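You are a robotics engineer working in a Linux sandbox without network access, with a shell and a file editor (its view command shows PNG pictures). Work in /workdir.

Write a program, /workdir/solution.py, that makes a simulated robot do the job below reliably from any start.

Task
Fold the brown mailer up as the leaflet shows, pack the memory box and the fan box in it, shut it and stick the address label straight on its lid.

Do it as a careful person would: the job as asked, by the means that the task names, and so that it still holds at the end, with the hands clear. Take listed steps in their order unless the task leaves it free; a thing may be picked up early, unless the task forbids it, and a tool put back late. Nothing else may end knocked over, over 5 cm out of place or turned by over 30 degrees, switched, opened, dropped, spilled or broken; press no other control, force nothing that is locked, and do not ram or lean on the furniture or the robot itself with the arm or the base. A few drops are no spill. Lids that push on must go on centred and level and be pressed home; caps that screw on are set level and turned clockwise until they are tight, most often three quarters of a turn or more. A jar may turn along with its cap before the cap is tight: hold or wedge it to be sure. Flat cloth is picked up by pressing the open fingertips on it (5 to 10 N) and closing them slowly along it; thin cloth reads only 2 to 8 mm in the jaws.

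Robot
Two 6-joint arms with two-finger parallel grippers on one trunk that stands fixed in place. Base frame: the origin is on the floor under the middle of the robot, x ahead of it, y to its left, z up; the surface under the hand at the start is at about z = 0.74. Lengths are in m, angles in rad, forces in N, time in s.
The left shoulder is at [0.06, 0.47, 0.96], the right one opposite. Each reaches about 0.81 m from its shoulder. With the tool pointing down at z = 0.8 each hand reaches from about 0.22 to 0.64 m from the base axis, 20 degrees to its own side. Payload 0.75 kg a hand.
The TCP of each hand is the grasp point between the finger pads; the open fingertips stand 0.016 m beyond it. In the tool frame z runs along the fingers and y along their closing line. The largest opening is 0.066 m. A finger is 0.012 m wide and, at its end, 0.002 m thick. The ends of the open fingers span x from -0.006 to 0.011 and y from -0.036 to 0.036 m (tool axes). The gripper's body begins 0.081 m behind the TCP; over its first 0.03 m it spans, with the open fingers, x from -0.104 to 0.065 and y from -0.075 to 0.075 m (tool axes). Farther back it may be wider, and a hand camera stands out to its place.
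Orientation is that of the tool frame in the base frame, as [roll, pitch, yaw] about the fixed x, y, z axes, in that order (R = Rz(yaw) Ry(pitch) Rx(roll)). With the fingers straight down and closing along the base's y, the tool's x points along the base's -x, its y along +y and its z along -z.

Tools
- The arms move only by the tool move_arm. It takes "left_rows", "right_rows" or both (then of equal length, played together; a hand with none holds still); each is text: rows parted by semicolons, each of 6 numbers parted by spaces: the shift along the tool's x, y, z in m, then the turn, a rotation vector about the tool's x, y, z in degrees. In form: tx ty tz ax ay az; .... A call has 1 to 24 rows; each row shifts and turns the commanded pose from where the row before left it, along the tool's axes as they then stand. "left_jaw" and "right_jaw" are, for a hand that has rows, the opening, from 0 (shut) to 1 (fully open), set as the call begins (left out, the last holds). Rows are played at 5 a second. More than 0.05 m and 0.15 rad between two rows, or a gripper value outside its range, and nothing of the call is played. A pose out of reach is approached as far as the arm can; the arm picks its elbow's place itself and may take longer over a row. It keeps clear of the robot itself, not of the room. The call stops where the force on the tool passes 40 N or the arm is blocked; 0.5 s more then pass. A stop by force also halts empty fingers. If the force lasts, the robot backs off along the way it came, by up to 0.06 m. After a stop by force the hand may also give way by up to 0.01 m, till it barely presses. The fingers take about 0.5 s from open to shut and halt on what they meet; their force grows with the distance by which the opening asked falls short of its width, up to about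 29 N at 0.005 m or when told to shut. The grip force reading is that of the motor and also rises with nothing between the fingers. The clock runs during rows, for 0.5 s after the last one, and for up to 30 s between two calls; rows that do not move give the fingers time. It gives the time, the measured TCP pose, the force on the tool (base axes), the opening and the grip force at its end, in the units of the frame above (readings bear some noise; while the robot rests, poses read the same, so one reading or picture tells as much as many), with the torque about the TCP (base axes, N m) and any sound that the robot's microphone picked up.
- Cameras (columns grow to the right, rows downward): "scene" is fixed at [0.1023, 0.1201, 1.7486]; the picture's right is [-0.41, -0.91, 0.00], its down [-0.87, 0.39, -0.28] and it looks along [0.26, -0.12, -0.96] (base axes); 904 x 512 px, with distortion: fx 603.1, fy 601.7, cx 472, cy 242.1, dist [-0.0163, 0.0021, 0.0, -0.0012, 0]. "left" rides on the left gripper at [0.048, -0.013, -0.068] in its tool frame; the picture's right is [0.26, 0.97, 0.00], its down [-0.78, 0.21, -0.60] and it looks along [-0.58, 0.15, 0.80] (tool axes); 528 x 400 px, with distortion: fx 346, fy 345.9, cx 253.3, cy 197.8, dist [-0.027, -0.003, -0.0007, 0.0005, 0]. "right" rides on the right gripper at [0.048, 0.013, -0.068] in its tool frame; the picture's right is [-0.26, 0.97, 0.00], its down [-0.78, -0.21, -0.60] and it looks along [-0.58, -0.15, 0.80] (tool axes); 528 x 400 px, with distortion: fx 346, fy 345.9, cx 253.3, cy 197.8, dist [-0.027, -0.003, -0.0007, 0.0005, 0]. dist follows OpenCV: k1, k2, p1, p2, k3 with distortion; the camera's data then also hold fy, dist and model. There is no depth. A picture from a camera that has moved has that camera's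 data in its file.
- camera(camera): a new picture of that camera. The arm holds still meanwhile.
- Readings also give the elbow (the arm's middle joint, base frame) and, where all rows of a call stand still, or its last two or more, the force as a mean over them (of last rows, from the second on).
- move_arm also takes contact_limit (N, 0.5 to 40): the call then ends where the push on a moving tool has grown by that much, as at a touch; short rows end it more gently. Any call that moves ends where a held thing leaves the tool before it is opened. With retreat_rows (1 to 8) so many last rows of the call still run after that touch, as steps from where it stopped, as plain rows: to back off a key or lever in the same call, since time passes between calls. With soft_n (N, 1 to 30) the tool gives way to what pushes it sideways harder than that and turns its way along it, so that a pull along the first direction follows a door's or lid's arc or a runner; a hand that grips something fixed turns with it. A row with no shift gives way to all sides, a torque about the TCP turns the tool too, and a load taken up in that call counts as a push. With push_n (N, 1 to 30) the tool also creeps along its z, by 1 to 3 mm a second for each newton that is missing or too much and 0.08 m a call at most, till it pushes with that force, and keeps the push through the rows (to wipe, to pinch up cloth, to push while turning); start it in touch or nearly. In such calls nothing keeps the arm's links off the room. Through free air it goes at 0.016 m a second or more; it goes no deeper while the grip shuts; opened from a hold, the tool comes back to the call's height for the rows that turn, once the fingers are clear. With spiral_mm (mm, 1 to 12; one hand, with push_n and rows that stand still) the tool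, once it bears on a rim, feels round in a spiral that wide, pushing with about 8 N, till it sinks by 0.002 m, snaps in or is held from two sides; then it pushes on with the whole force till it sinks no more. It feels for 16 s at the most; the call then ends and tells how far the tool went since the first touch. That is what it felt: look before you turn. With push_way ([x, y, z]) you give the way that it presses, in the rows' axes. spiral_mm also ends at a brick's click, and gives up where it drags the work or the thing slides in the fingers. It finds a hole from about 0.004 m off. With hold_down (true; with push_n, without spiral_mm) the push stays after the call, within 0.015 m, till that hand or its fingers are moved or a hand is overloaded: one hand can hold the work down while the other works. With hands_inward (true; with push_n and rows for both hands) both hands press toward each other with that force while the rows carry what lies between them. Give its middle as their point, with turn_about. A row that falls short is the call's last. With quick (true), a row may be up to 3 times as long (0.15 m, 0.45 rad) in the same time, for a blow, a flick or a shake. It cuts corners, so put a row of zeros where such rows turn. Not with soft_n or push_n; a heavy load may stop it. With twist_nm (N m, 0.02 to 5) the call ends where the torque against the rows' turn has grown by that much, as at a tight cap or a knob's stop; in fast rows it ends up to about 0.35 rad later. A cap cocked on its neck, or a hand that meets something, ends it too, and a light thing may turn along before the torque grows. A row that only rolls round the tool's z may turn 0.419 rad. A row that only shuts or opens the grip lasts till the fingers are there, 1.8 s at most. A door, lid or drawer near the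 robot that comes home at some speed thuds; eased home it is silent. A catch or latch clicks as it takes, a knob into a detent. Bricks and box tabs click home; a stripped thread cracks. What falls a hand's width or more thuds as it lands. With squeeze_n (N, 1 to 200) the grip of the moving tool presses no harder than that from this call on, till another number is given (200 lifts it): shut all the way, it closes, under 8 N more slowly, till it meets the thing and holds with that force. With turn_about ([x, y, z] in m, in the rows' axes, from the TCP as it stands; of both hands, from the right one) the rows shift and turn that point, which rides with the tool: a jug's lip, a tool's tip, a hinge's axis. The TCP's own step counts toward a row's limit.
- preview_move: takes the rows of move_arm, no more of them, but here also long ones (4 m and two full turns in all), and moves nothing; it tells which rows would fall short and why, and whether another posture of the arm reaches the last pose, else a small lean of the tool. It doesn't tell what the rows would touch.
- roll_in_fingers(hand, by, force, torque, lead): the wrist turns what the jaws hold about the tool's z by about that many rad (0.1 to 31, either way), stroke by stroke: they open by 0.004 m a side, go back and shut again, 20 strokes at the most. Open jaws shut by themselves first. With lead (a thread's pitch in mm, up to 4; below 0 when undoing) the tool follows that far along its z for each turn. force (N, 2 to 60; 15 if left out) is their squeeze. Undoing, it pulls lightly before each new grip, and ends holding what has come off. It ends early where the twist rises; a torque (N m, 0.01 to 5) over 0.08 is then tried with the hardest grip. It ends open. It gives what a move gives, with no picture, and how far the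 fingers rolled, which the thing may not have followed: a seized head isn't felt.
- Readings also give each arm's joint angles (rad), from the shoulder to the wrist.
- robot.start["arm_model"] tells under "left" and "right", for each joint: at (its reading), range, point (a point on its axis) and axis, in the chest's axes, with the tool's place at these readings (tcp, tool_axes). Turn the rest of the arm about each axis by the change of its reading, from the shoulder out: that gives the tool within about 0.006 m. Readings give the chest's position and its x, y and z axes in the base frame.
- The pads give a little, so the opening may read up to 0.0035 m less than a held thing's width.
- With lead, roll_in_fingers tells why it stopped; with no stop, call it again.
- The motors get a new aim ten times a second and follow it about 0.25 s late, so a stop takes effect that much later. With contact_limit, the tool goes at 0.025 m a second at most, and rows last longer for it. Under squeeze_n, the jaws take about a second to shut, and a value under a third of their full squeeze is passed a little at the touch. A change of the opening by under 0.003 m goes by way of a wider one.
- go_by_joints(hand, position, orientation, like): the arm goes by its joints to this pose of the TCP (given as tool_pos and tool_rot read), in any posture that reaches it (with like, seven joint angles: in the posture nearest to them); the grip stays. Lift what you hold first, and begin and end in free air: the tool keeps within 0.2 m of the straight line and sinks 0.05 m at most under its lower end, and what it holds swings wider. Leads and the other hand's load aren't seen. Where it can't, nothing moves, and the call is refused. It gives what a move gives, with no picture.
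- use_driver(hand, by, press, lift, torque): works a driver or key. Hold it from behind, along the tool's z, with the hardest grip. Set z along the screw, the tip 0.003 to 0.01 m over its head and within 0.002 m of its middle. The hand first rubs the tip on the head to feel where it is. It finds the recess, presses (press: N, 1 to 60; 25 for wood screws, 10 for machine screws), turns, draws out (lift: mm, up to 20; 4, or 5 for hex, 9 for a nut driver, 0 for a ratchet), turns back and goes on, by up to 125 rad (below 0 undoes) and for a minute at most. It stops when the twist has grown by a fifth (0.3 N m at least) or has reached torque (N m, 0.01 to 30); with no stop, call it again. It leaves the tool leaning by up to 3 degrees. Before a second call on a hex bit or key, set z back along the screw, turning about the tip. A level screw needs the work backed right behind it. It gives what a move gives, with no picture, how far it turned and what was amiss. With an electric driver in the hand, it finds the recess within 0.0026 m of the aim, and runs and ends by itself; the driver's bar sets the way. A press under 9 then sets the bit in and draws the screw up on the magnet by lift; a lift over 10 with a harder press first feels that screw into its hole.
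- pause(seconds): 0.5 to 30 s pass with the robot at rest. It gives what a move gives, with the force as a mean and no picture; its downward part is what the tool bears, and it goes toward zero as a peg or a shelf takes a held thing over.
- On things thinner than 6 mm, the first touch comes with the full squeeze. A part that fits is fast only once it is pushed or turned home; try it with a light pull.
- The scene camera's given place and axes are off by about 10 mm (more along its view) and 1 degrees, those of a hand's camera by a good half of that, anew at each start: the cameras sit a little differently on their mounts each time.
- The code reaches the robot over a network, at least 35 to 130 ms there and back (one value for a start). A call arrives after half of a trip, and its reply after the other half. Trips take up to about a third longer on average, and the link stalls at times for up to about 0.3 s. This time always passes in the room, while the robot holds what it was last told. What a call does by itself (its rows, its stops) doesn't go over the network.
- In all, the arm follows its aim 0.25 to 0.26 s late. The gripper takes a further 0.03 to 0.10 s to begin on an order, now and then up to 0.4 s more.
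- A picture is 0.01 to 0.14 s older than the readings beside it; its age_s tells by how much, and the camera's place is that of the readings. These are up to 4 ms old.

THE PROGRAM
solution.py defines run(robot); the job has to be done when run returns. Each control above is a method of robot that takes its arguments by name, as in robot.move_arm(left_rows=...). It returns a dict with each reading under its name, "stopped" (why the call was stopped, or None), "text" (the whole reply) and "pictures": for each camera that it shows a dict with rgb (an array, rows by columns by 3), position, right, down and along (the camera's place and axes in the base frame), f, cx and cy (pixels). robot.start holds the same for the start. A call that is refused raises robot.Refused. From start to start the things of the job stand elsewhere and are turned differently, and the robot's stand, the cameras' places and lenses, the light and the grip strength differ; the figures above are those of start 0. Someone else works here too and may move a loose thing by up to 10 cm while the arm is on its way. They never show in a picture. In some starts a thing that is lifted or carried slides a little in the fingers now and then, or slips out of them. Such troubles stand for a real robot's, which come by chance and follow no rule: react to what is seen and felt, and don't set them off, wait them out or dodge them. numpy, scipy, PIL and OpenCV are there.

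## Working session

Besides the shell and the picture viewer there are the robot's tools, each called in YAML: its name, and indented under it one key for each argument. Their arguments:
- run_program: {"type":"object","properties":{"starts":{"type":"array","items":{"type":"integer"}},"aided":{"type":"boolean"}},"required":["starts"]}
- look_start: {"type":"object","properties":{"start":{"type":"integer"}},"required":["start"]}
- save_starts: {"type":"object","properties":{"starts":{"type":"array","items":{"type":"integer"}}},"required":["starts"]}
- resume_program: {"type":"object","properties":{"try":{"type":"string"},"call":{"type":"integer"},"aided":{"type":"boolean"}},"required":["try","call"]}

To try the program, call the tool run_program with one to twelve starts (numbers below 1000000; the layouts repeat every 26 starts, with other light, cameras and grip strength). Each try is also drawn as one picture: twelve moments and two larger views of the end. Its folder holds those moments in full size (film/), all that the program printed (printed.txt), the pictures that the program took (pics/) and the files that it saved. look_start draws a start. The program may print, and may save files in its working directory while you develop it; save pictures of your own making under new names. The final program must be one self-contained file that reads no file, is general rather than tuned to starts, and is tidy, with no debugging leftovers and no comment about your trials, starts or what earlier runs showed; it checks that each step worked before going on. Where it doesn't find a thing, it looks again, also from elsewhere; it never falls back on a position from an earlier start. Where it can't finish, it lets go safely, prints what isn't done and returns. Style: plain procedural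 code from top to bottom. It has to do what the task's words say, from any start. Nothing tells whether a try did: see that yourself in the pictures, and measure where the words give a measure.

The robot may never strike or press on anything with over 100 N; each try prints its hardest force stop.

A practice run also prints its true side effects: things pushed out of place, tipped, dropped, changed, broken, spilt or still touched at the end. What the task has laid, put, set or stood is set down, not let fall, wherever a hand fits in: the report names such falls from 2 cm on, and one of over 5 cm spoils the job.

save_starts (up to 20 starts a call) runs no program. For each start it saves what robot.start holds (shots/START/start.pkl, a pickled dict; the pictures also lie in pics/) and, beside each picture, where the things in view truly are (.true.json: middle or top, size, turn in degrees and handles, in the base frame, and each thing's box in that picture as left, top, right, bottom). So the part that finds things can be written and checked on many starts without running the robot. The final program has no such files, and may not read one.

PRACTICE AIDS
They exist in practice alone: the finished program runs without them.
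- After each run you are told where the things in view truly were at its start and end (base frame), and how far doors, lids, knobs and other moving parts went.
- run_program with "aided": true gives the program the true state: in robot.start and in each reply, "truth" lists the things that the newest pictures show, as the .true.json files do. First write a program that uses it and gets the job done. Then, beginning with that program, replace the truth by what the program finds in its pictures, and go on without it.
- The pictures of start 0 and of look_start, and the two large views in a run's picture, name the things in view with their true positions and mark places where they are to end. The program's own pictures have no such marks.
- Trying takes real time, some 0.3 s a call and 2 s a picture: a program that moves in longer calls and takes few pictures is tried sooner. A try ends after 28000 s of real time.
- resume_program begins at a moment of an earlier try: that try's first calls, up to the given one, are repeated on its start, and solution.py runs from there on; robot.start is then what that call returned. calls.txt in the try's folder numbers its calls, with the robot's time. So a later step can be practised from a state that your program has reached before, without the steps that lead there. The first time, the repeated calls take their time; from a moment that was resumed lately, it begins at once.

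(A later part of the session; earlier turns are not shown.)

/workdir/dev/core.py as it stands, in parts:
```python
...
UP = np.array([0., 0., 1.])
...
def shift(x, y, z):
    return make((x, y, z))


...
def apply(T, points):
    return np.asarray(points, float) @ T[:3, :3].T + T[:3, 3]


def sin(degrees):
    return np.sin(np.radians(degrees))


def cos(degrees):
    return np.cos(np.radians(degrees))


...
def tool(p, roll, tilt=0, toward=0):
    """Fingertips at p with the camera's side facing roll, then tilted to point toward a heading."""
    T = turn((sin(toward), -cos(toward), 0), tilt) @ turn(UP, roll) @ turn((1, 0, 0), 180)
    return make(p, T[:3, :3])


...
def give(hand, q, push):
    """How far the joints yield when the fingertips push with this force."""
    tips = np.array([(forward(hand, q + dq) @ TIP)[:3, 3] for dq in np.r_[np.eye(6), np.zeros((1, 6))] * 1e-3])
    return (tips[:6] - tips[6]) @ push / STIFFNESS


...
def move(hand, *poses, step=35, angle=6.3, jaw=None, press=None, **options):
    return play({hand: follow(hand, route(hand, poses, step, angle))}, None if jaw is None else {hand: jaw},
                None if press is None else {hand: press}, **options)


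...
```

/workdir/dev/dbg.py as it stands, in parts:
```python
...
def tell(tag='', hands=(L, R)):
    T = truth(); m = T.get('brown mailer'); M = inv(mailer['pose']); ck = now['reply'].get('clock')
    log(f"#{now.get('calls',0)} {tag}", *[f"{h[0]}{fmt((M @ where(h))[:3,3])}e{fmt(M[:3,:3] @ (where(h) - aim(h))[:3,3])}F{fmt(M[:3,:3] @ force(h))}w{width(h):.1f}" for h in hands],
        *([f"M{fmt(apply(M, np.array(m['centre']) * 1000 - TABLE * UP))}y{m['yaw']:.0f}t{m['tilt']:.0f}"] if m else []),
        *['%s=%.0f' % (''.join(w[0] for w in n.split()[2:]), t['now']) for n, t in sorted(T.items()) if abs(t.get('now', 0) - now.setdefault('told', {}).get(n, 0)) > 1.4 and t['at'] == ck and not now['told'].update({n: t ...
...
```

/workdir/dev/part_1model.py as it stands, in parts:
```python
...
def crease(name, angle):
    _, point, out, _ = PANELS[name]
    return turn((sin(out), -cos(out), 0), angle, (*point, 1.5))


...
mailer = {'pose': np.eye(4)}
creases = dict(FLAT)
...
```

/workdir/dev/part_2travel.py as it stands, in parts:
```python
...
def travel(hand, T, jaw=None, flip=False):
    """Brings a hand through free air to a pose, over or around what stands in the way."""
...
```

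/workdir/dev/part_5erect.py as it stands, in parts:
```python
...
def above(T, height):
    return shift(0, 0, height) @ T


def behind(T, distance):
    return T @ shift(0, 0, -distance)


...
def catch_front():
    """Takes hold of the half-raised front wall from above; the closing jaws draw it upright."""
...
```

```bash
cd /workdir && cat dev/core.py
```

```text
"""Folds the mailer, packs the two boxes, shuts it and sticks the label on.

Lengths are in mm. The world frame is the robot's base frame with z = 0 on the table.
The mailer's frame lies under the middle of its floor: x to the right, y to the lid, z up.
A pose is a 4 x 4 matrix; that of a hand has its origin between the two fingertips.
"""
import cv2
import numpy as np
from scipy.ndimage import map_coordinates
from scipy.optimize import least_squares
from scipy.spatial import cKDTree
from scipy.spatial.transform import Rotation

L, R = 'left', 'right'
UP = np.array([0., 0., 1.])


class Failed(Exception):
    """A step of the job that could not be done."""


# ---------------------------------------------------------------- geometry

def unit(v):
    return np.asarray(v, float) / np.linalg.norm(v)


def make(p=(0, 0, 0), rot=None):
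    T = np.eye(4)
    T[:3, 3] = p
    if rot is not None:
        T[:3, :3] = rot
    return T


def shift(x, y, z):
    return make((x, y, z))


def spin(vector):
    return cv2.Rodrigues(np.asarray(vector, float))[0]


def spin_of(T):
    return Rotation.from_matrix(T[:3, :3]).as_rotvec()


def turn(axis, degrees, about=(0, 0, 0)):
    rot = spin(unit(axis) * np.radians(degrees))
    return make(about - rot @ np.asarray(about, float), rot)


def inv(T):
    return make(-T[:3, :3].T @ T[:3, 3], T[:3, :3].T)


def apply(T, points):
    return np.asarray(points, float) @ T[:3, :3].T + T[:3, 3]


def sin(degrees):
    return np.sin(np.radians(degrees))


def cos(degrees):
    return np.cos(np.radians(degrees))


def heading(v):
    return np.degrees(np.arctan2(v[1], v[0]))


def tool(p, roll, tilt=0, toward=0):
    """Fingertips at p with the camera's side facing roll, then tilted to point toward a heading."""
    T = turn((sin(toward), -cos(toward), 0), tilt) @ turn(UP, roll) @ turn((1, 0, 0), 180)
    return make(p, T[:3, :3])


def between(A, B, step=35, angle=6.3):
    rv = spin_of(inv(A) @ B)
    way = B[:3, 3] - A[:3, 3]
    n = int(max(1, np.ceil(np.linalg.norm(way) / step), np.ceil(np.degrees(np.linalg.norm(rv)) / angle)))
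    return [make(A[:3, 3] + way * i / n, A[:3, :3] @ spin(rv * i / n)) for i in range(1, n + 1)]


# ---------------------------------------------------------------- the arms

TABLE = 740.
SIDE = {L: -1, R: 1}
SHOULDER = {L: np.array([60., 470., 220.]), R: np.array([60., -470., 220.])}
UPPER_ARM, FOREARM, HAND, BEND = np.hypot(300, 59.55), 300., 199.8, np.arctan2(59.55, 300)
TIP = shift(3.6, 0, 17)
LOW = np.array([-3.02, -1.78, 0.3, -3.02, -1.8, -3.02])
HIGH = np.array([3.02, 1.205, 3.07, 3.02, 2.17, 3.02])
STIFFNESS = np.array([54., 300., 250., 20., 50., 10.])
MOUNT = {L: make((47.4, -12.6, -67.3), spin(np.radians([-31.15, -23.9, 72.5]))),
         R: make((47.3, 12.3, -68.1), spin(np.radians([-25.65, -33.3, 100.8])))}

now = {}
arm = {L: {}, R: {}}


def about_y(a):
    c, s = np.cos(a), np.sin(a)
    return np.array([[c, 0, s], [0, 1, 0], [-s, 0, c]])


def about_z(a):
    c, s = np.cos(a), np.sin(a)
    return np.array([[c, -s, 0], [s, c, 0], [0, 0, 1]])


def forward(hand, q):
    """The TCP's pose as the robot reckons it from its joints."""
    s = SIDE[hand]
    waist = about_z(s * q[0])
    fore = waist @ about_y(q[1] + q[2])
    rot = fore @ about_z(s * q[3]) @ about_y(q[4]) @ about_z(s * q[5])
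    elbow = SHOULDER[hand] + UPPER_ARM * (waist @ about_y(q[1] + BEND))[:, 2]
    return make(elbow + FOREARM * fore[:, 2] + HAND * rot[:, 2], rot)


def backward(hand, T, near):
    """The joints for a TCP pose that lie nearest to the given ones; too far a pose breaks the elbow's limit."""
    s = SIDE[hand]
    w = T[:3, 3] - HAND * T[:3, 2] - SHOULDER[hand]
    d = min(np.linalg.norm(w), UPPER_ARM + FOREARM - 1e-6)
    q0 = s * np.arctan2(w[1], w[0])
    q1 = (np.arctan2(np.hypot(w[0], w[1]), w[2]) - BEND
          - np.arccos((UPPER_ARM ** 2 + d * d - FOREARM ** 2) / (2 * UPPER_ARM * d)))
    q2 = np.pi + BEND - np.arccos((UPPER_ARM ** 2 + FOREARM ** 2 - d * d) / (2 * UPPER_ARM * FOREARM))
    M = (about_z(s * q0) @ about_y(q1 + q2)).T @ T[:3, :3]
    pitch = np.arccos(np.clip(M[2, 2], -1, 1))
    changes = [np.array([q0, q1, q2, s * np.arctan2(f * M[1, 2], f * M[0, 2]), f * pitch,
                         s * np.arctan2(f * M[2, 1], -f * M[2, 0])]) - near for f in (1, -1)]
    return near + min(((c + np.pi) % (2 * np.pi) - np.pi for c in changes), key=lambda c: c @ c)


def base_error(hand, errors):
    return make(SHOULDER[hand] + errors[12:15], spin([errors[15], errors[16], 0])) @ make(-SHOULDER[hand])


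def true_pose(hand, q, errors=None):
    """Where the fingertips really are; errors: camera mount (6), joint offsets (6), arm base (5)."""
    errors = arm[hand]['errors'] if errors is None else errors
    return base_error(hand, errors) @ forward(hand, q + errors[6:12]) @ TIP


def joints_for(hand, T, near=None):
    errors = arm[hand]['errors']
    near = arm[hand]['q'] if near is None else near
    return backward(hand, inv(base_error(hand, errors)) @ T @ inv(TIP), near + errors[6:12]) - errors[6:12]


def mount(hand, errors=None):
    """The camera's pose in the fingertips' frame."""
    errors = arm[hand]['errors'] if errors is None else errors
    return inv(TIP) @ make(MOUNT[hand][:3, 3] + errors[:3], spin(errors[3:6]) @ MOUNT[hand][:3, :3])


def follow(hand, path, near=None):
    joints = []
    for T in path:
        near = joints_for(hand, T, near)
        joints.append(near)
    return np.array(joints)


def allowed(q):
    return bool(np.all((q > LOW) & (q < HIGH)))


def read_pose(hand):
    reply = now['reply']
    return make(np.array(reply[hand + '_tool_pos']) * 1000 - TABLE * UP,
                Rotation.from_euler('xyz', reply[hand + '_tool_rot']).as_matrix())


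def read_joints(hand):
    return backward(hand, read_pose(hand), np.delete(now['reply'][hand + '_joint angles'], 2))


def where(hand):
    return true_pose(hand, read_joints(hand))


def aim(hand):
    return true_pose(hand, arm[hand]['q'])


def width(hand):
    return now['reply'][hand + '_width'] * 1000


def force(hand):
    return np.array(now['reply'][hand + '_ft_force'])


def lag(q, way):
    """How far the joints stay behind their command, from friction and from the arm's weight."""
    s, c = np.sin([q[1] + q[2], q[3], q[4]]), np.cos([q[1] + q[2], q[3], q[4]])
    elbow = 3.09 * s[0] + 0.54 * (s[0] * c[2] + c[0] * c[1] * s[2])
    shoulder = 5.82 * np.sin(q[1] + BEND) + elbow
    stick = np.array([4.6, 2.6 + 1.65 * abs(shoulder), 3 * elbow, 3.5, 3, 6.7])
    sag = np.array([0, 2.4 * shoulder + 2, 4.3 * elbow, -8.6 * s.prod(), -2, 0])
    return (stick * way - sag) / 1000


def give(hand, q, push):
    """How far the joints yield when the fingertips push with this force."""
    tips = np.array([(forward(hand, q + dq) @ TIP)[:3, 3] for dq in np.r_[np.eye(6), np.zeros((1, 6))] * 1e-3])
    return (tips[:6] - tips[6]) @ push / STIFFNESS


def take_over(hand):
    arm[hand].update(command=read_joints(hand), q=read_joints(hand), way=np.zeros(6), press=0 * UP, exact=False)


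def begin(robot):
    now.update(robot=robot, reply=robot.start)
    for hand in arm:
        arm[hand]['errors'] = np.zeros(17)
        take_over(hand)


def commands_for(hand, joints, press):
    a = arm[hand]
    commands = [a['command']]
    for q, level in zip(joints, np.linspace(a['press'], press, len(joints) + 1)[1:]):
        a.update(way=np.clip(a['way'] + 300 * (q - a['q']), -1, 1), q=q, press=level)
        commands.append(np.clip(q + lag(q, a['way']) + give(hand, q, level), LOW - 0.015, HIGH + 0.015))
    a['command'] = commands[-1]
    return commands


def rows_between(hand, first, last, count):
    poses = [forward(hand, q) for q in np.linspace(first, last, count + 1)]
    steps = [inv(A) @ B for A, B in zip(poses, poses[1:])]
    return [np.r_[step[:3, 3] / 1000, np.degrees(spin_of(step))] for step in steps]


def rows_needed(hand, first, last):
    count = int(np.abs(last - first).max() / 0.2) + 1
    while any(np.linalg.norm(row[:3]) > 0.042 or np.linalg.norm(row[3:]) > 8.2
              for row in rows_between(hand, first, last, count)):
        count += 1
    return count


def play(joints, jaws=None, presses=None, **options):
    """Takes the arms through equally long lists of joint angles. Returns why it stopped, if it did."""
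    for hand, path in joints.items():
        if not allowed(path):
            raise Failed('the %s arm does not reach' % hand)
    commands = {hand: commands_for(hand, path, (presses or {}).get(hand, arm[hand]['press']))
                for hand, path in joints.items()}
    rows = {hand: [] for hand in joints}
    for i in range(len(path)):
        count = max(rows_needed(hand, *commands[hand][i:i + 2]) for hand in joints)
        for hand in joints:
            rows[hand] += rows_between(hand, *commands[hand][i:i + 2], count)
    for first in range(0, len(rows[hand]), 24):
        call = {hand + '_jaw': float(np.clip(gap / 66, 0, 1)) for hand, gap in (jaws or {}).items() if not first}
        for hand in joints:
            call[hand + '_rows'] = ';'.join(' '.join('%.6f' % v for v in row) for row in rows[hand][first:first + 24])
        reply = now['reply'] = now['robot'].move_arm(**call, **options)
        trouble = reply['stopped'] or next((key for key in reply if 'out of reach' in key), None)
        if trouble:
            for hand in joints:
                take_over(hand)
            return trouble
    return None


def route(hand, poses, step=35, angle=6.3):
    path, last = [], aim(hand)
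    for T in poses:
        path += between(last, T, step, angle)
        last = T
    return path


def move(hand, *poses, step=35, angle=6.3, jaw=None, press=None, **options):
    return play({hand: follow(hand, route(hand, poses, step, angle))}, None if jaw is None else {hand: jaw},
                None if press is None else {hand: press}, **options)


def grip(hand, gap, **options):
    move(hand, aim(hand), aim(hand), jaw=gap, **options)
    return width(hand)


def bear(hand, newtons):
    move(hand, aim(hand), aim(hand), aim(hand), press=-newtons * UP)


def settle(hand, T, within=1, axes=(1, 1, 1)):
    """Goes to a pose and aims past it by as much as the fingertips fall short."""
    move(hand, T, step=8)
    for _ in range(3):
        short = (T - where(hand))[:3, 3] * axes
        if np.linalg.norm(short) > within:
            move(hand, make(np.clip(0.8 * short, -4, 4)) @ aim(hand))


def wait(seconds):
    now['reply'] = now['robot'].pause(seconds=seconds)


def posture(hand, T, flip=False):
    q = joints_for(hand, T)
    if (q[4] < 0) != flip:
        q = q * [1, 1, 1, 1, -1, 1] + [0, 0, 0, np.pi, 0, np.pi]
    return joints_for(hand, T, (q + np.pi) % (2 * np.pi) - np.pi)


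def reset(hand):
    """Gives the arm its pose outright, after which the commanded pose is known exactly."""
    q = arm[hand]['q'] + lag(arm[hand]['q'], 0)
    T = forward(hand, q)
    now['reply'] = now['robot'].go_by_joints(
        hand=hand, position=list((T[:3, 3] + TABLE * UP) / 1000), like=list(np.insert(q, 2, 0)),
        orientation=list(Rotation.from_matrix(T[:3, :3]).as_euler('xyz')))
    arm[hand].update(command=q, way=np.zeros(6), exact=True)
```

```bash
cd /workdir && cat dev/part_1model.py dev/part_2travel.py dev/part_5erect.py dev/e14.py dev/dbg.py
```

```text
# ---------------------------------------------------------------- the mailer

def both_halves(half):
    return half + [(-u, v) for u, v in half[::-1]]


# Each panel: the panel it hangs on, a point of its crease, the way it leads out, its outline on the flat blank.
PANELS = {
    'floor': (None, (0, 0), 0, both_halves([(93.3, -56.5), (93.3, 56.5)])),
    'front': ('floor', (0, -56.5), -90,
              both_halves([(3, -114.3), (8.3, -117.8), (10.8, -124.5), (90, -124.5), (90, -56.5)])),
    'back': ('floor', (0, 56.5), 90, both_halves([(90, 56.5), (90, 124.7)])),
    'lid': ('back', (0, 124.7), 90, both_halves([(82, 124.7), (82, 234)])),
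    'tuck': ('lid', (0, 234), 90,
             both_halves([(77.2, 234), (77.2, 277), (75.7, 284), (71.5, 290.5), (65, 294.8), (58, 296.3)]))}
for side, sign in SIDE.items():
    ear = [(90, 59.5), (139.5, 59.5), (142.5, 62.5), (142.5, 106.4), (118, 120.6), (90, 122.5)]
    for name, parent, outline in (
            ('front ear', 'front', [(u, -v) for u, v in ear[::-1]]),
            ('back ear', 'back', ear),
            ('outer', 'floor', [(93.3, -58), (161.3, -58), (161.3, 58), (93.3, 58)]),
            ('top', side + ' outer', [(161.3, -54), (168.1, -53.7), (168.1, 53.7), (161.3, 54)]),
            ('inner', side + ' top', [(168.1, -53.7), (234, -50.8), (234, 50.8), (168.1, 53.7)]),
            ('wing', 'lid', [(82, 127), (92, 128.6), (102, 133), (112.1, 140.4), (122.1, 150.4), (133.5, 164),
                             (141.5, 175), (141.5, 207.3), (82, 228.4)])):
        PANELS[side + ' ' + name] = (parent, (sign * outline[0][0], 0), 90 - 90 * sign,
                                     [(sign * u, v) for u, v in outline[::sign]])
FLAT = dict.fromkeys(PANELS, 0.)


def crease(name, angle):
    _, point, out, _ = PANELS[name]
    return turn((sin(out), -cos(out), 0), angle, (*point, 1.5))


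def panel(angles, name):
    """Takes points of the flat blank to where they lie in the mailer's frame with the creases at these angles."""
    parent = PANELS[name][0]
    return np.eye(4) if parent is None else panel(angles, parent) @ crease(name, angles[name])


def bite(u, v, toward, hand_up):
    """A hand that holds the flat blank at (u, v) between its pads, pointing toward a heading; hand_up is 1 or -1."""
    z, y = np.array([cos(toward), sin(toward), 0]), hand_up * UP
    return make((u, v, 1.5), np.column_stack([np.cross(y, z), y, z]))


def folding(name, hold, first, *later):
    """The poses of a hand that holds a panel while the creases go through these angles."""
    poses = [panel(first, name) @ hold]
    for change in later:
        n = int(sum(abs(angle - first[key]) for key, angle in change.items()) / 5.5) + 1
        for i in range(1, n + 1):
            angles = {**first, **{key: first[key] + (angle - first[key]) * i / n for key, angle in change.items()}}
            poses.append(panel(angles, name) @ hold)
        first = angles
    return poses


mailer = {'pose': np.eye(4)}
creases = dict(FLAT)


def placed(name):
    return mailer['pose'] @ panel(creases, name)


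# ---------------------------------------------------------------- keeping clear

def skin(*spans):
    grid = np.stack(np.meshgrid(*[np.linspace(a, b, (b - a) // 17 + 2) for a, b in spans]), -1).reshape(-1, 3)
    return grid[np.any([np.isin(grid[:, i], span) for i, span in enumerate(spans)], axis=0)]


FINGER = np.array([(a * (5.2 + 0.34 * d), b * (2.3 + 0.26 * d), -d)
                   for d in np.linspace(0, 77, 8) for a in (-1, 0, 1) for b in (0, 1)])
HOUSING = np.vstack([skin((-18, 12), (-75, 75), (-127, -98)), skin((25, 62), (-31, 31), (-117, -83)),
                     skin((-119, -30), (-25, 25), (-157, -112)), skin((-33, 27), (-40, 40), (-240, -127))])
PLATFORM_EDGE, PLATFORM_TOP = 175, 93
obstacles = {}


def arm_points(hand, q, gap):
    T = true_pose(hand, q)
    finger = FINGER + (0, gap / 2, 0)
    wrist = apply(T, (0, 0, -HAND - TIP[2, 3]))
    fore = about_z(SIDE[hand] * q[0]) @ about_y(q[1] + q[2])
    forearm = [wrist + fore @ (x, y, -z) for z in range(0, 301, 20) for x in (-22, 22) for y in (-25, 25)]
    return np.vstack([apply(T, np.vstack([finger, finger * (1, -1, 1), HOUSING])), forearm])


def outside(points, outline):
    """How far points lie outside a convex outline, seen from above."""
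    hull = cv2.convexHull(np.float32(outline)[:, :2].copy())[:, 0]
    edges = np.roll(hull, -1, 0) - hull
    normals = np.c_[edges[:, 1], -edges[:, 0]] / np.linalg.norm(edges, axis=1)[:, None]
    return (points[:, :2] @ normals.T - (hull * normals).sum(1)).max(1)


def clearances(hand, joints, gap=66):
    """The room that is left between an arm at these joint angles and each thing around it."""
    points = np.vstack([arm_points(hand, q, gap) for q in joints])
    other = R if hand == L else L
    room = {'table': points[:, 2].min(),
            'platform': np.hypot(np.maximum(points[:, 0] - PLATFORM_EDGE, 0),
                                 np.maximum(points[:, 2] - PLATFORM_TOP, 0)).min() - 25,
            'arm': cKDTree(arm_points(other, arm[other]['q'], 66)).query(points[::3], distance_upper_bound=99)[0].min() - 35}
    for name, (outline, height) in obstacles.items():
        room[name] = np.maximum(outside(points, outline), points[:, 2] - height).min()
    for name in PANELS:
        local = apply(inv(placed(name)), points)
        room[name] = np.hypot(np.maximum(outside(local, PANELS[name][3]), 0), local[:, 2] - 1.5).min()
    return room


def clear_way(hand, waypoints, margin):
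    joints = np.vstack([np.linspace(a, b, int(np.abs((b - a) * [4, 4, 3, 2, 2, 1]).max() / 0.1) + 2)
                        for a, b in zip(waypoints, waypoints[1:])])
    return allowed(joints) and all(room >= margin[name] for name, room in clearances(hand, joints).items())


def travel(hand, T, jaw=None, flip=False):
    """Brings a hand through free air to a pose, over or around what stands in the way."""
    if not arm[hand]['exact']:
        reset(hand)
    start, goal = arm[hand]['q'], posture(hand, T, flip)
    ends = clearances(hand, [start, goal])
    margin = {name: min(18, room - 3) for name, room in ends.items()}
    ways = [[]]
    for height in (60, 120, 190, 270, 330):
        for draw in (0, 0.2, 0.4):
            over = [make(P[:3, 3] + draw * (SHOULDER[hand] - P[:3, 3]) * (1, 1, 0) + max(0, height - P[2, 3]) * UP,
                         P[:3, :3]) for P in (aim(hand), T)]
            ways.append([joints_for(hand, over[0], start), joints_for(hand, over[1], goal)])
    for way in ways:
        if clear_way(hand, [start, *way, goal], margin):
            return play({hand: np.array([*way, goal])}, None if jaw is None else {hand: jaw}, {hand: 0 * UP})
    raise Failed('the %s hand finds no free way' % hand)


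# ---------------------------------------------------------------- folding the tray

def spot(x, y, yaw):
    return shift(x, y, 0) @ turn(UP, yaw)


def above(T, height):
    return shift(0, 0, height) @ T


def behind(T, distance):
    return T @ shift(0, 0, -distance)


def start_flap(name, edge, length, roll, angle, skew=0):
    """Raises a flat flap: one finger bears on it by the crease while the other clamps its free edge."""
    out = PANELS[name][2]
    way = np.array([cos(out), sin(out), 0])
    M, edge = mailer['pose'], np.array([*edge, 5 * sin(abs(skew))])
    inward = -M[:3, :3] @ way

    def at(gap, tilt, a=0):
        hand = turn(np.cross(way, UP), tilt, edge) @ turn(way, skew, edge) @ tool(edge - 33 * way, roll)
        return M @ make(gap * way) @ turn(np.cross(way, UP), a, edge - length * way + 1.5 * UP) @ hand

    travel(L, above(at(5, -6), 25), 66)
    move(L, above(at(5, -6), 6), step=10)
    move(L, above(at(5, -6), -0.7), step=3)
    tell('down' + tips(L), [L])
    settle(L, above(at(-2, -6), -0.3), 1.2, (1, 1, 0))
    tell('slid' + tips(L), [L])
    move(L, at(-2, -2.2), angle=2, press=2 * inward - 3 * UP)
    move(L, at(-2, -2.2), at(-2, -2.2), press=4 * inward - 15 * UP)
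    grip(L, 50, squeeze_n=9)
    tell('pinched' + tips(L), [L])
    move(L, *[at(-2, -2.2, a) for a in np.linspace(3, angle, 9)], press=-14 * UP)
    tell('raised', [L])
    wait(3)
    tell('waited', [L])
    move(L, aim(L), aim(L), jaw=66, squeeze_n=200, press=0 * UP)
    move(L, behind(aim(L), 35))


def catch_front():
    """Takes hold of the half-raised front wall from above; the closing jaws draw it upright."""
    def over(a):
        gap = 16 * cos(a) / sin(a) + 3 / sin(a)
        edge = apply(crease('front', a), (-35, -124.5, 0))
        return mailer['pose'] @ tool(edge + (0, gap / 2, -16), 180)

    first = max(creases['front'], 18)
    travel(L, above(over(first), 40), 66)
    move(L, over(first), step=10)
    grip(L, 0, squeeze_n=14)
    tell('closing', [L])
    move(L, *[over(a) for a in np.linspace(first + 4, 90, 16)])
    grip(L, 0, squeeze_n=200)
    tell('caught', [L])


def carry(*places):
    hold = inv(mailer['pose']) @ aim(L)
    stops = [mailer['pose'], *places]
    move(L, *[T @ hold for A, B in zip(stops, stops[1:]) for T in between(A, B, 12, 4)])
    mailer['pose'] = places[-1]
    tell('carried', [L])


def move_tray(*places, roll=180):
    hold = placed('front') @ bite(-35, -92, 90, 1 if roll == 180 else -1)
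    travel(L, behind(hold, 60), 30)
    move(L, hold, step=15)
    grip(L, 0)
    carry(*places)
    grip(L, 20)
    move(L, behind(aim(L), 60))


def crease_front():
    hold = inv(mailer['pose'] @ crease('front', 90)) @ aim(L)
    for angles, seconds in ((np.linspace(95, 149, 12), 9), (np.linspace(143, 79, 12), 1), ([85, 89], 0.5)):
        move(L, *[mailer['pose'] @ crease('front', a) @ hold for a in angles])
        tell('crease', [L])
        wait(seconds)
    grip(L, 20)
    move(L, behind(aim(L), 45))
    creases['front'] = 89


def hold_down(point, tilt):
    p = apply(mailer['pose'], point)
    way = heading(p - SHOULDER[R])
    T = tool(p, way + 180, tilt, way)
    travel(R, above(T, 30), 66)
    move(R, T, step=8)
    bear(R, 15)


def let_up():
    move(R, above(aim(R), 25), step=8, press=0 * UP)
    move(R, behind(aim(R), 100))
    travel(R, tool((290, -130, 170), -120))


def push_over(name, lead, edge, state, roll, gap, lean=0):
    """The hand's pose for pushing a flap by its edge with the back of a finger."""
    out = PANELS[lead][2]
    way = np.array([cos(out), sin(out), 0])
    P = panel({**creases, **state}, name)
    slope = max(104.5, sum(state.values()))
    tip = apply(P, (*edge, 0)) - 20 * (cos(slope) * way + sin(slope) * UP)
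    return mailer['pose'] @ tool(tip + (2.3 + gap / 2) * way, roll, lean, 0)


def crease_back(angle):
    def at(a):
        return push_over('left wing', 'back', (-116, 216.5), {'back': a}, 0, 0, 18)

    first = creases['back']
    travel(L, mailer['pose'] @ shift(0, 12, 40) @ inv(mailer['pose']) @ at(first), 0)
    move(L, above(aim(L), -40))
    for a in (45, 90, angle):
        move(L, *[at(a) for a in np.linspace(first, a, 12)])
        tell('back', [L, R]); first = a
    wait(9)
    move(L, *[at(a) for a in np.linspace(angle, 78, 14)])
    creases['back'] = 88
    move(L, behind(aim(L), 50))


def crease_ear(side, wall, angle):
    name, s, k = '%s %s ear' % (side, wall), SIDE[side], 1 if wall == 'back' else -1

    def at(a):
        tip = apply(panel({**creases, name: a}, name), (s * 128, k * 97, -10))
        part = np.clip(a / 80, 0, 1)
        lean, swing = (47 - 7 * part, 55 * part) if wall == 'back' else (15, 15 * part)
        return mailer['pose'] @ tool(tip, 90 - 12 * s, lean, heading((-s * cos(swing), sin(swing))))

    first = creases[name] - 14
    travel(L, behind(at(first), 45), 0)
    move(L, at(first), step=15)
    move(L, *[at(a) for a in np.linspace(first, angle, 20)])
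    tell(name, [L, R])
    wait(8)
    move(L, *[at(a) for a in np.linspace(angle, 70, 8)])
    move(L, behind(aim(L), 50))
    creases[name] = 88


def roll_side(side):
    s = SIDE[side]
    outer, top, inner = (side + part for part in (' outer', ' top', ' inner'))

    def at(a, b):
        return push_over(inner, inner, (s * 234, -16), {outer: a, top: max(0, b - 40) * 9 / 14,
                                                        inner: b - max(0, b - 40) * 9 / 14}, 90, 66)

    first = creases[top] + creases[inner]
    travel(L, mailer['pose'] @ shift(10 * s, 0, 40) @ inv(mailer['pose']) @ at(0, first), 66)
    move(L, above(aim(L), -40))
    move(L, *[at(0, b) for b in np.linspace(first, 55, 6)])
    tell('inner', [L, R])
    move(L, *[at(a, 55) for a in np.linspace(5, 89, 16)])
    tell('outer', [L, R])
    move(L, *[at(89, b) for b in np.linspace(60, 95, 6)])
    tell('over', [L, R]); snap(L); mark(side + 'over')
    for b in (110, 125, 138, 150, 160, 170, 178):
        tip = apply(panel({**creases, outer: 90, top: b / 2, inner: b / 2}, inner), (s * 212, -16, 0))
        gap = min(66, 96 - abs(tip[0]))
        move(L, mailer['pose'] @ tool(tip + (s * gap / 2, 0, 0), 90), jaw=gap, step=6)
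        tell(b, [L])
    grip(L, 0)
    tell('pinched', [L]); snap(L)
    grip(L, 30)
    tell('opened', [L])
    move(L, above(aim(L), 70))
    creases.update({outer: 90, top: 90, inner: 90})
def run(robot):
    start(robot); use_cal(which()); snap('scene'); M = mailer['pose'] = true_mailer()
    travel(R, tool((290, -130, 170), -120))
    short = np.array([415, 300, 0]) - M[:3, 3]
    G = M @ tool((0, 40, 3), -90)
    travel(L, above(G, 20), 66); move(L, G, step=6); bear(L, 14); move(L, G, press=7 * unit(short) - 14 * UP); move(L, make(short) @ G, step=8); tell('dragged', [L]); bear(L, 0); move(L, above(aim(L), 40))
    mailer['pose'] = make(short) @ M; cheat()
    start_flap('front', (-35, -124.5), 68, 180, 52); creases['front'] = 24; cheat(); mark('a'); assert creases['front'] > 12
    catch_front(); carry(spot(410, 360, -90)); crease_front(); cheat(); tell('front', [L]); mark('front')
    assert 80 < creases['front'] < 95
    start_flap('back', (-102, 121.7), 65, 0, 36, -10); creases['back'] = 15; cheat(); tell('back', [L]); mark('b')
    assert creases['back'] > 8
    hold_down((203, -10, 6), 41); crease_back(148); cheat(); tell('back', [L]); let_up(); mark('back')
    move_tray(spot(430, 335, -116)); cheat(); hold_down((203, -5, 6), 41); mark('p2')
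    for w in ('front', 'back'): crease_ear(L, w, 147); cheat(); tell('ear', [L])
    mark('ears')
    start_flap('left inner', (-234, 0), 69, -90, 50); creases['left inner'] = 22; cheat(); mark('c')
    roll_side(L); snap(L); mark('left')

import pickle
np.set_printoptions(precision=1, suppress=True, linewidth=250)
PICS = []
def log(*a):
    with open('log.txt', 'a') as f: print(*a, file=f)
def truth():
    for t in now['reply'].get('truth') or []: now.setdefault('T', {})[t['name']] = dict(t, at=now['reply'].get('clock'))
    return now.get('T', {})
def true_mailer():
    m = truth()['brown mailer']
    return shift(m['centre'][0] * 1000, m['centre'][1] * 1000, 0) @ turn(UP, m['yaw'])
def snap(c):
    r = now['robot'].camera(camera=c)
    if 'truth' in r: now['reply']['truth'] = r['truth']
    return r['pictures'][c]
def fmt(v): return '(' + ','.join('%.0f' % a for a in v) + ')'
def tell(tag='', hands=(L, R)):
    T = truth(); m = T.get('brown mailer'); M = inv(mailer['pose']); ck = now['reply'].get('clock')
    log(f"#{now.get('calls',0)} {tag}", *[f"{h[0]}{fmt((M @ where(h))[:3,3])}e{fmt(M[:3,:3] @ (where(h) - aim(h))[:3,3])}F{fmt(M[:3,:3] @ force(h))}w{width(h):.1f}" for h in hands],
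        *([f"M{fmt(apply(M, np.array(m['centre']) * 1000 - TABLE * UP))}y{m['yaw']:.0f}t{m['tilt']:.0f}"] if m else []),
        *['%s=%.0f' % (''.join(w[0] for w in n.split()[2:]), t['now']) for n, t in sorted(T.items()) if abs(t.get('now', 0) - now.setdefault('told', {}).get(n, 0)) > 1.4 and t['at'] == ck and not now['told'].update({n: t['now']})])
def use_cal(s):
    for h in arm: arm[h]['errors'] = np.array(CALS[s, h]) * np.r_[[1] * 3, [.001] * 9, [1] * 3, .001, .001]
import copy, base64, zlib
class Counted:
    def __init__(self, robot): self.robot = robot; self.start = robot.start; self.Refused = robot.Refused
    def __getattr__(self, name):
        def call(**k):
            r = getattr(self.robot, name)(**k); now['calls'] = now.get('calls', 0) + 1; now['clock'] = r.get('clock', now.get('clock'))
            odd = {a: str(v)[:110] for a, v in r.items() if not a.startswith(('left_', 'right_', 'chest', 'stops so', 'stopped in')) and 'allow a turn' not in a and a not in ('text', 'clock', 'pictures', 'truth') and v}
            if odd and name != 'camera': log('  !!', now['calls'], odd)
            return r
        return call
def mark(name):
    pickle.dump((arm, {k: v for k, v in now.items() if k not in ('robot',)}, mailer, creases), open(f'state_{name}.pkl', 'wb')); log('MARK', name, now['calls'])
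def start(robot):
    begin(Counted(robot))
    if STATE:
        a, n, m, c = pickle.loads(zlib.decompress(base64.b64decode(STATE)))
        for h in arm: arm[h].update(a[h])
        now.update(n); mailer.update(m); creases.update(c)
def which():
    if 'start' not in now: now['start'] = {0.4342: 0, 0.3886: 1, 0.3945: 25}[min((0.4342, 0.3886, 0.3945), key=lambda x: abs(x - now['reply']['left_tool_pos'][0]))]
    return now['start']

def ang(n): return truth()['brown mailer ' + n]['now']
def dq(h): return fmt((read_joints(h) - arm[h]['q']) * 1000) + 'T' + fmt(np.array(now['reply'][h + '_wrist_torque']) * 100)

def tips(h):
    T = inv(mailer['pose']) @ where(h); return ' tips z %.1f %.1f' % tuple(apply(T, [(0, -width(h) / 2, 0), (0, width(h) / 2, 0)])[:, 2])

TRUE = {'front': 'front wall', 'back': 'back wall', 'tuck': 'tuck flap'}
for s in SIDE: TRUE.update({s + ' outer': s + ' outer wall', s + ' inner': s + ' inner wall', s + ' top': s + ' wall top', s + ' wing': s + ' lid wing'})
def true_angles(): return {n: truth()['brown mailer ' + TRUE.get(n, n)]['now'] for n in PANELS if truth().get('brown mailer ' + TRUE.get(n, n), {}).get('at') == now['reply'].get('clock')}
def cheat():
    if MOCK: return
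    snap('scene'); mailer['pose'] = true_mailer(); creases.update(true_angles())
MOCK = False
_play = play
def play(joints, *a, **k):
    for h, Q in joints.items():
        for q in Q:
            if not allowed(q): log('NOT ALLOWED', h, true_pose(h, q)[:3, 3], np.degrees(q)); break
    return _play(joints, *a, **k)
```

run_program:
  starts: [0,25]
  aided: true

```text
start 0: the program crashed; ended at 74 s after 42 calls; force stops 0; side effects: none; picture: runs/022_start0/film.png
truly, at the start (base frame, m): brown mailer middle [0.372, 0.244, 0.741], turned -90.0 degrees; memory box middle [0.349, -0.075, 0.748], turned 179.0 degrees; brown mailer inside top [0.376, 0.244, 0.743], turned -90.0 degrees; fan box middle [0.486, -0.017, 0.751], turned 91.0 degrees; address label middle [0.357, -0.228, 0.815], turned -115.0 degrees; brown mailer back wall middle [0.463, 0.244, 0.741], turned to -0.0 degrees (shut 90.0, open 0.0); brown mailer right back ear middle [0.462, 0.129, 0.741], turned to 0.0 degrees (shut 90.0, open 0.0); brown mailer lid middle [0.552, 0.244, 0.741], turned to -0.0 degrees (shut 90.0, open 0.0); brown mailer left back ear middle [0.461, 0.359, 0.741], turned to 0.0 degrees (shut 90.0, open 0.0); brown mailer right outer wall middle [0.373, 0.116, 0.741], turned to -0.0 degrees (shut 90.0, open 0.0); brown mailer right inner wall middle [0.373, 0.042, 0.741], turned to 0.0 degrees (shut 90.0, open 0.0); brown mailer left outer wall middle [0.372, 0.371, 0.741], turned to -0.0 degrees (shut 90.0, open 0.0); brown mailer front wall middle [0.282, 0.243, 0.741], turned to 0.0 degrees (shut 90.0, open 0.0); label feeder middle [0.381, -0.24, 0.777], turned -115.0 degrees; brown mailer right lid wing middle [0.552, 0.137, 0.741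], turned to 0.0 degrees (shut 90.0, open 0.0); brown mailer left lid wing middle [0.551, 0.351, 0.741], turned to 0.0 degrees (shut 90.0, open 0.0)
truly, at the end (base frame, m): brown mailer middle [0.432, 0.3, 0.742], turned -91.0 degrees; memory box middle [0.349, -0.075, 0.748], turned 179.0 degrees; brown mailer inside top [0.436, 0.3, 0.743], turned -91.0 degrees; fan box middle [0.486, -0.017, 0.751], turned 91.0 degrees; address label middle [0.357, -0.228, 0.815], turned -115.0 degrees; brown mailer left front ear middle [0.347, 0.417, 0.754], turned to 0.0 degrees (shut 90.0, open 0.0); brown mailer front wall middle [0.344, 0.302, 0.755], turned to 22.9 degrees (shut 90.0, open 0.0); brown mailer left outer wall middle [0.433, 0.428, 0.742], turned to 0.1 degrees (shut 90.0, open 0.0); brown mailer left wall top middle [0.434, 0.465, 0.742], turned to -0.1 degrees (shut 90.0, open 0.0); brown mailer left inner wall middle [0.435, 0.502, 0.742], turned to -0.0 degrees (shut 90.0, open 0.0); brown mailer left back ear middle [0.522, 0.414, 0.742], turned to 0.1 degrees (shut 90.0, open 0.0); label feeder middle [0.381, -0.24, 0.777], turned -115.0 degrees; brown mailer back wall middle [0.522, 0.299, 0.742], turned to -0.0 degrees (shut 90.0, open 0.0); brown mailer right front ear middle [0.343, 0.186, 0.754], turned to 0.0 degrees (shut 90.0, open 0.0); brown mailer right outer wall middle [0.43, 0.173, 0.742], turned to 0.0 degrees (shut 90.0, open 0.0); brown mailer left lid wing middle [0.613, 0.405, 0.742], turned to 0.1 degrees (shut 90.0, open 0.0)
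truly, parts that move: brown mailer back wall turns from 90 (shut) to 0 (open) degrees: -0 at the start, -0.2 to -0 on the way, -0 at the end; brown mailer right back ear turns from 90 (shut) to 0 (open) degrees: 0 at the start, 0 to 0 on the way, 0 at the end; brown mailer lid turns from 90 (shut) to 0 (open) degrees: -0 at the start, -0 to -0 on the way, -0 at the end; brown mailer left back ear turns from 90 (shut) to 0 (open) degrees: 0 at the start, 0 to 0.1 on the way, 0.1 at the end; brown mailer right outer wall turns from 90 (shut) to 0 (open) degrees: -0 at the start, -0 to 0.7 on the way, 0 at the end; brown mailer right inner wall turns from 90 (shut) to 0 (open) degrees: 0 at the start, 0 to 0 on the way, 0 at the end; brown mailer left outer wall turns from 90 (shut) to 0 (open) degrees: -0 at the start, -0 to 0.1 on the way, 0.1 at the end; brown mailer front wall turns from 90 (shut) to 0 (open) degrees: 0 at the start, 0 to 50.8 on the way, 22.9 at the end
Traceback (most recent call last):
  File "solution.py", line 720, in run
    assert 80 < creases['front'] < 95
           ^^^^^^^^^^^^^^^^^^^^^^^^^^
AssertionError

start 25: the program crashed; ended at 98 s after 56 calls; force stops 0; side effects: none; picture: runs/022_start25/film.png
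truly, at the start (base frame, m): brown mailer middle [0.404, 0.244, 0.741], turned -95.0 degrees; memory box middle [0.479, -0.156, 0.748], turned 93.0 degrees; brown mailer inside top [0.408, 0.244, 0.743], turned -95.0 degrees; fan box middle [0.366, -0.147, 0.751], turned 158.0 degrees; address label middle [0.395, -0.305, 0.815], turned -93.0 degrees; brown mailer front wall middle [0.314, 0.251, 0.741], turned to 0.0 degrees (shut 90.0, open 0.0); brown mailer back wall middle [0.494, 0.237, 0.741], turned to -0.0 degrees (shut 90.0, open 0.0); label feeder middle [0.42, -0.306, 0.777], turned -93.0 degrees; brown mailer right outer wall middle [0.393, 0.117, 0.741], turned to -0.0 degrees (shut 90.0, open 0.0); brown mailer left outer wall middle [0.414, 0.371, 0.741], turned to -0.0 degrees (shut 90.0, open 0.0); brown mailer right front ear middle [0.306, 0.137, 0.741], turned to -0.0 degrees (shut 90.0, open 0.0); brown mailer left front ear middle [0.325, 0.366, 0.741], turned to -0.0 degrees (shut 90.0, open 0.0); brown mailer right back ear middle [0.483, 0.122, 0.741], turned to 0.0 degrees (shut 90.0, open 0.0); brown mailer left back ear middle [0.502, 0.351, 0.741], turned to 0.0 degrees (shut 90.0, open 0.0); brown mailer right wall top middle [0.39, 0.08, 0.741], turned to 0.0 degrees (shut 90.0, open 0.0); brown mailer left wall top middle [0.417, 0.408, 0.741], turned to 0.0 degrees (shut 90.0, open 0.0)
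truly, at the end (base frame, m): brown mailer middle [0.392, 0.358, 0.741], turned -89.0 degrees; memory box middle [0.479, -0.156, 0.748], turned 93.0 degrees; brown mailer inside top [0.396, 0.358, 0.743], turned -89.0 degrees; fan box middle [0.366, -0.147, 0.751], turned 158.0 degrees; address label middle [0.395, -0.305, 0.815], turned -93.0 degrees; brown mailer left back ear middle [0.479, 0.474, 0.742], turned to 0.0 degrees (shut 90.0, open 0.0); brown mailer left outer wall middle [0.39, 0.485, 0.742], turned to 0.1 degrees (shut 90.0, open 0.0); brown mailer left wall top middle [0.389, 0.523, 0.742], turned to -0.0 degrees (shut 90.0, open 0.0); brown mailer left lid wing middle [0.569, 0.468, 0.742], turned to 0.1 degrees (shut 90.0, open 0.0); brown mailer left inner wall middle [0.388, 0.559, 0.742], turned to 0.0 degrees (shut 90.0, open 0.0); brown mailer back wall middle [0.482, 0.359, 0.742], turned to 0.0 degrees (shut 90.0, open 0.0); brown mailer left front ear middle [0.327, 0.471, 0.774], turned to -9.1 degrees (shut 90.0, open 0.0); brown mailer lid middle [0.571, 0.361, 0.742], turned to -0.0 degrees (shut 90.0, open 0.0); brown mailer front wall middle [0.333, 0.357, 0.775], turned to 86.1 degrees (shut 90.0, open 0.0); brown mailer tuck flap middle [0.656, 0.362, 0.742], turned to 0.0 degrees (shut 90.0, open 0.0); brown mailer right back ear middle [0.483, 0.244, 0.742], turned to 0.0 degrees (shut 90.0, open 0.0)
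truly, parts that move: brown mailer front wall turns from 90 (shut) to 0 (open) degrees: 0 at the start, 0 to 146.1 on the way, 86.1 at the end; brown mailer back wall turns from 90 (shut) to 0 (open) degrees: -0 at the start, -0.2 to 3.8 on the way, 0 at the end; brown mailer right outer wall turns from 90 (shut) to 0 (open) degrees: -0 at the start, -0.1 to 0.5 on the way, 0 at the end; brown mailer left outer wall turns from 90 (shut) to 0 (open) degrees: -0 at the start, -0.1 to 0.1 on the way, 0.1 at the end; brown mailer right front ear turns from 90 (shut) to 0 (open) degrees: -0 at the start, -22.2 to 0.1 on the way, -9.1 at the end; brown mailer left front ear turns from 90 (shut) to 0 (open) degrees: -0 at the start, -22.2 to 0.2 on the way, -9.1 at the end; brown mailer right back ear turns from 90 (shut) to 0 (open) degrees: 0 at the start, 0 to 0 on the way, 0 at the end; brown mailer left back ear turns from 90 (shut) to 0 (open) degrees: 0 at the start, -0.1 to 0.1 on the way, 0 at the end
Traceback (most recent call last):
  File "solution.py", line 722, in run
    assert creases['back'] > 8
           ^^^^^^^^^^^^^^^^^^^
AssertionError
```

```bash
cd /workdir && cat dev/r dev/b; dev/r 4 0.5
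```

```text
#!/bin/bash
# show the logs of the last run and make a montage of its pictures
cd /workdir; n=$(ls runs | tail -1 | cut -c1-3); for d in runs/${n}_*; do echo $d $(date +%T); cat $d/log.txt; done
python3 dev/mont.py /tmp/a.png ${1:-4} ${2:-0.7} $(ls runs/${n}_*/pics/*.png | grep -v '/000_' | grep -v scene) 2>/dev/null
#!/bin/bash
# b <experiment> [run mark]: builds solution.py; run like 019_start1
cd /workdir; cat dev/core.py $(ls dev/part_*.py 2>/dev/null) dev/calvals.py dev/dbg.py dev/$1.py > solution.py
python3 - "$2" "$3" >> solution.py <<'P'
import sys,glob,base64,zlib,pickle,os
if sys.argv[1]:
    f=sorted(glob.glob(f'runs/{sys.argv[1]}*/state_{sys.argv[2]}.pkl'),key=len)[0]; b=open(f,'rb').read(); print('STATE =',base64.b64encode(zlib.compress(b)))
    ck=pickle.loads(b)[1]['clock']; rows=[l.split() for l in open(os.path.dirname(f)+'/calls.txt')]; rows=[r for r in rows if r[0].isdigit()]
    print(f,'counter',pickle.loads(b)[1]['calls'],'clock',ck,sorted(rows,key=lambda r:abs(float(r[1])-ck))[:2],file=sys.stderr)
else: print('STATE = None')
P
python3 -c "import ast;ast.parse(open('solution.py').read())"; date +%T
runs/022_start0 16:52:21
#9 dragged l(-67,91,3)e(-11,8,0)F(4,-10,16)w66.2 M(-58,48,1)y-90t0
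#15 down tips z -0.2 6.6 l(-35,-97,3)e(0,-0,0)F(-1,-0,11)w66.1 M(0,0,1)y-90t0
#19 slid tips z -0.1 5.5 l(-37,-85,3)e(-0,-7,-0)F(-1,-8,6)w66.1 M(-1,6,2)y-90t0
#22 pinched tips z -0.2 2.4 l(-37,-85,1)e(-2,4,-0)F(-1,-4,12)w59.2 M(-1,8,2)y-91t0
#23 raised l(-36,-72,31)e(-1,4,2)F(-2,-9,27)w58.9 M(-1,8,2)y-91t0 fw=50
#24 waited l(-36,-72,31)e(-1,5,2)F(-3,-9,28)w58.9 M(-1,8,2)y-91t0
MARK a 27
#30 closing l(-36,-97,8)e(-1,-1,-1)F(-0,-0,7)w46.9 M(0,-2,2)y-90t0 fw=20
#32 caught l(-35,-56,54)e(-0,0,0)F(-2,-5,0)w0.0 M(1,5,2)y-91t0 fw=23
#33 carried l(-34,-56,55)e(1,1,1)F(2,5,-3)w0.0 M(60,22,2)y-91t0
#34 crease l(-35,-11,27)e(-0,1,-1)F(-2,-10,2)w0.0 M(60,22,2)y-91t0
#36 crease l(-34,-66,52)e(1,1,-1)F(0,5,-3)w0.0 M(60,22,2)y-91t0
#38 crease l(-35,-58,53)e(-0,-0,-1)F(-1,-5,2)w0.0 M(60,22,2)y-91t0
#42 front l(-93,-80,98)e(0,2,-1)F(1,-1,-4)w20.2 M(0,0,2)y-91t0
MARK front 42
runs/022_start25 16:52:21
#9 dragged l(-73,49,4)e(-17,3,1)F(6,4,7)w65.8 M(-66,8,1)y-95t0
#15 down tips z 0.2 6.8 l(-36,-98,3)e(-1,-1,1)F(-2,-4,11)w65.8 M(0,0,1)y-95t0
#19 slid tips z -0.1 3.1 l(-36,-97,2)e(-5,-19,-2)F(-5,-22,27)w65.9 M(0,0,1)y-95t0
#22 pinched tips z 0.0 2.9 l(-36,-86,1)e(-1,4,0)F(2,-2,16)w58.5 M(0,7,2)y-95t0
#23 raised l(-36,-72,31)e(-1,4,2)F(-2,-10,30)w58.7 M(0,7,2)y-95t0 fw=51
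#24 waited l(-36,-72,31)e(-1,4,2)F(-1,-9,29)w58.7 M(0,7,2)y-95t0
MARK a 27
#30 closing l(-34,-97,10)e(1,-1,-0)F(1,-0,6)w44.2 M(0,-3,2)y-95t0 fw=22
#32 caught l(-36,-52,55)e(-1,4,2)F(-0,-3,3)w4.6 M(-1,18,1)y-95t0 fw=75
#33 carried l(-33,-52,57)e(2,5,3)F(2,6,-1)w2.4 M(3,7,2)y-91t0 fw=85
#34 crease l(-35,-11,37)e(0,1,9)F(-2,-9,16)w3.1 M(0,1,1)y-90t0 fw=142 lfe=-7 rfe=-7
#36 crease l(-36,-64,56)e(-1,3,4)F(-0,3,4)w2.2 M(-1,0,2)y-90t0 fw=80 lfe=-9 rfe=-9
#38 crease l(-35,-55,57)e(-0,2,3)F(-0,-6,8)w2.2 M(0,-1,1)y-90t0 fw=90
#42 front l(-35,-54,98)e(-0,3,-0)F(1,-0,-4)w20.5 M(0,0,2)y-90t0 fw=86
MARK front 42
#45 down tips z 2.3 9.0 l(-103,96,6)e(-1,2,2)F(1,-2,6)w65.7 M(0,0,2)y-90t0
#48 slid tips z 2.0 8.3 l(-102,86,5)e(-2,2,1)F(-1,4,-3)w66.0 M(1,-4,2)y-89t0
#51 pinched tips z 1.6 4.4 l(-105,79,3)e(-3,-7,1)F(-0,4,10)w52.6 M(1,-17,1)y-89t0
#52 raised l(-105,77,19)e(-3,-4,-2)F(1,-0,8)w50.3 M(1,-16,2)y-89t0
#53 waited l(-105,77,19)e(-3,-4,-2)F(2,1,6)w50.2 M(1,-16,2)y-89t0
#56 back l(-110,83,48)e(-2,2,-1)F(-0,5,-5)w66.0 M(0,0,1)y-89t0
MARK b 56
```

```bash
cd /workdir && python3 - <<'P'
import re
s=open('dev/core.py').read()
s=s.replace("""        a.update(way=np.clip(a['way'] + 300 * (q - a['q']), -1, 1), q=q, press=level)
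""","""        change = q - a['q'] + give(hand, q, level - a['press'])
        a.update(way=np.clip(a['way'] + 300 * change, -1, 1), q=q, press=level)
""")
open('dev/core.py','w').write(s)
s=open('dev/part_5erect.py').read()
a=s.index('def catch_front'); b=s.index('def carry')
s=s[:a]+'''def catch_front():
    """Takes hold of the half-raised front wall from above; the closing jaws draw it upright."""
    def over(a, depth):
        tilt = min(25, 90 - a)
        askew = 90 - tilt - a
        gap = (depth * sin(askew) + 3) / cos(askew)
        edge = apply(crease('front', a), (-35, -124.5, 0))
        return mailer['pose'] @ tool(edge, 180, tilt, 90) @ shift(0, gap / 2, depth)

    first = max(creases['front'], 18)
    travel(L, above(behind(over(first, 18), 25), 10), 46)
    move(L, behind(over(first, 18), 22), over(first, 18), step=10)
    tell('closing', [L])
    move(L, *[over(a, depth) for a, depth in np.linspace((first, 18), (65, 24), 8)], jaw=0)
    tell('closed', [L])
    move(L, *[over(a, 24) for a in np.linspace(70, 90, 5)])
    tell('caught', [L])


'''+s[b:]
s=s.replace("press=4 * inward - 15 * UP","press=3 * inward - 14 * UP")
open('dev/part_5erect.py','w').write(s)
P
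dev/b e14; cat dev/mock.py | head -40; python3 dev/mock.py 0 2>&1 | tail -3
```

```text
16:54:56
# dry run: an ideal robot without a world
import sys, pickle, json, runpy, os, numpy as np
from scipy.spatial.transform import Rotation as Rot
s = int(sys.argv[1]) if len(sys.argv) > 1 else 0
G = runpy.run_path('/workdir/solution.py')
class Robot:
    class Refused(Exception): pass
    def __init__(self):
        self.start = pickle.load(open(f'/workdir/shots/{s}/start.pkl', 'rb'))
        T = {}
        for c in ['scene', 'left', 'right']:
            for t in json.load(open(f'/workdir/shots/{s}/pics/000_{c}.true.json'))['things']: T[t['name']] = t
        self.start['truth'] = list(T.values()); self.r = {k: v for k, v in self.start.items() if k != 'arm_model'}; self.n = 0
    def move_arm(self, **k):
        r = self.r = dict(self.r)
        for h in ('left', 'right'):
            if h + '_rows' not in k: continue
            T = G['make'](np.array(r[h + '_tool_pos']) * 1000 - [0, 0, 740], Rot.from_euler('xyz', r[h + '_tool_rot']).as_matrix()); q = np.delete(r[h + '_joint angles'], 2)
            rows = k[h + '_rows'].split(';')
            for row in rows:
                v = np.array(row.split(), float); assert np.linalg.norm(v[:3]) < .05 and np.linalg.norm(v[3:]) < 8.59, v
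                T = T @ G['make'](v[:3] * 1000, G['spin'](np.radians(v[3:]))); q0 = q; q = G['backward'](h, T, q)
                if abs(q - q0).max() > .45: print('JUMP', h, np.degrees(q0).round(), np.degrees(q).round())
            r[h + '_tool_pos'] = list((T[:3, 3] + [0, 0, 740]) / 1000); r[h + '_tool_rot'] = list(Rot.from_matrix(T[:3, :3]).as_euler('xyz')); r[h + '_joint angles'] = list(np.insert(q, 2, 0))
            if h + '_jaw' in k: r[h + '_width'] = k[h + '_jaw'] * .066
        r['clock'] += .5 + .2 * len(rows)
        return r
    def go_by_joints(self, hand, position, orientation, like):
        r = self.r = dict(self.r); r[hand + '_tool_pos'] = position; r[hand + '_tool_rot'] = orientation; r[hand + '_joint angles'] = like; return r
    def pause(self, seconds): self.r['clock'] += seconds; return self.r
    def camera(self, camera): self.n += 1; return dict(pictures={camera: self.start['pictures'][camera]})
os.chdir('/tmp'); open('log.txt', 'w')
r = Robot(); G['run'].__globals__['MOCK'] = True
try: G['run'](r); print('mock ok', round(r.r['clock']), 's', r.n, 'pictures')
except Exception as e:
    import traceback; print(''.join(traceback.format_exc().splitlines(True)[3:])[-450:]); print(open('log.txt').read()[-170:]); sys.exit(1)
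mock ok 226 s 4 pictures
```

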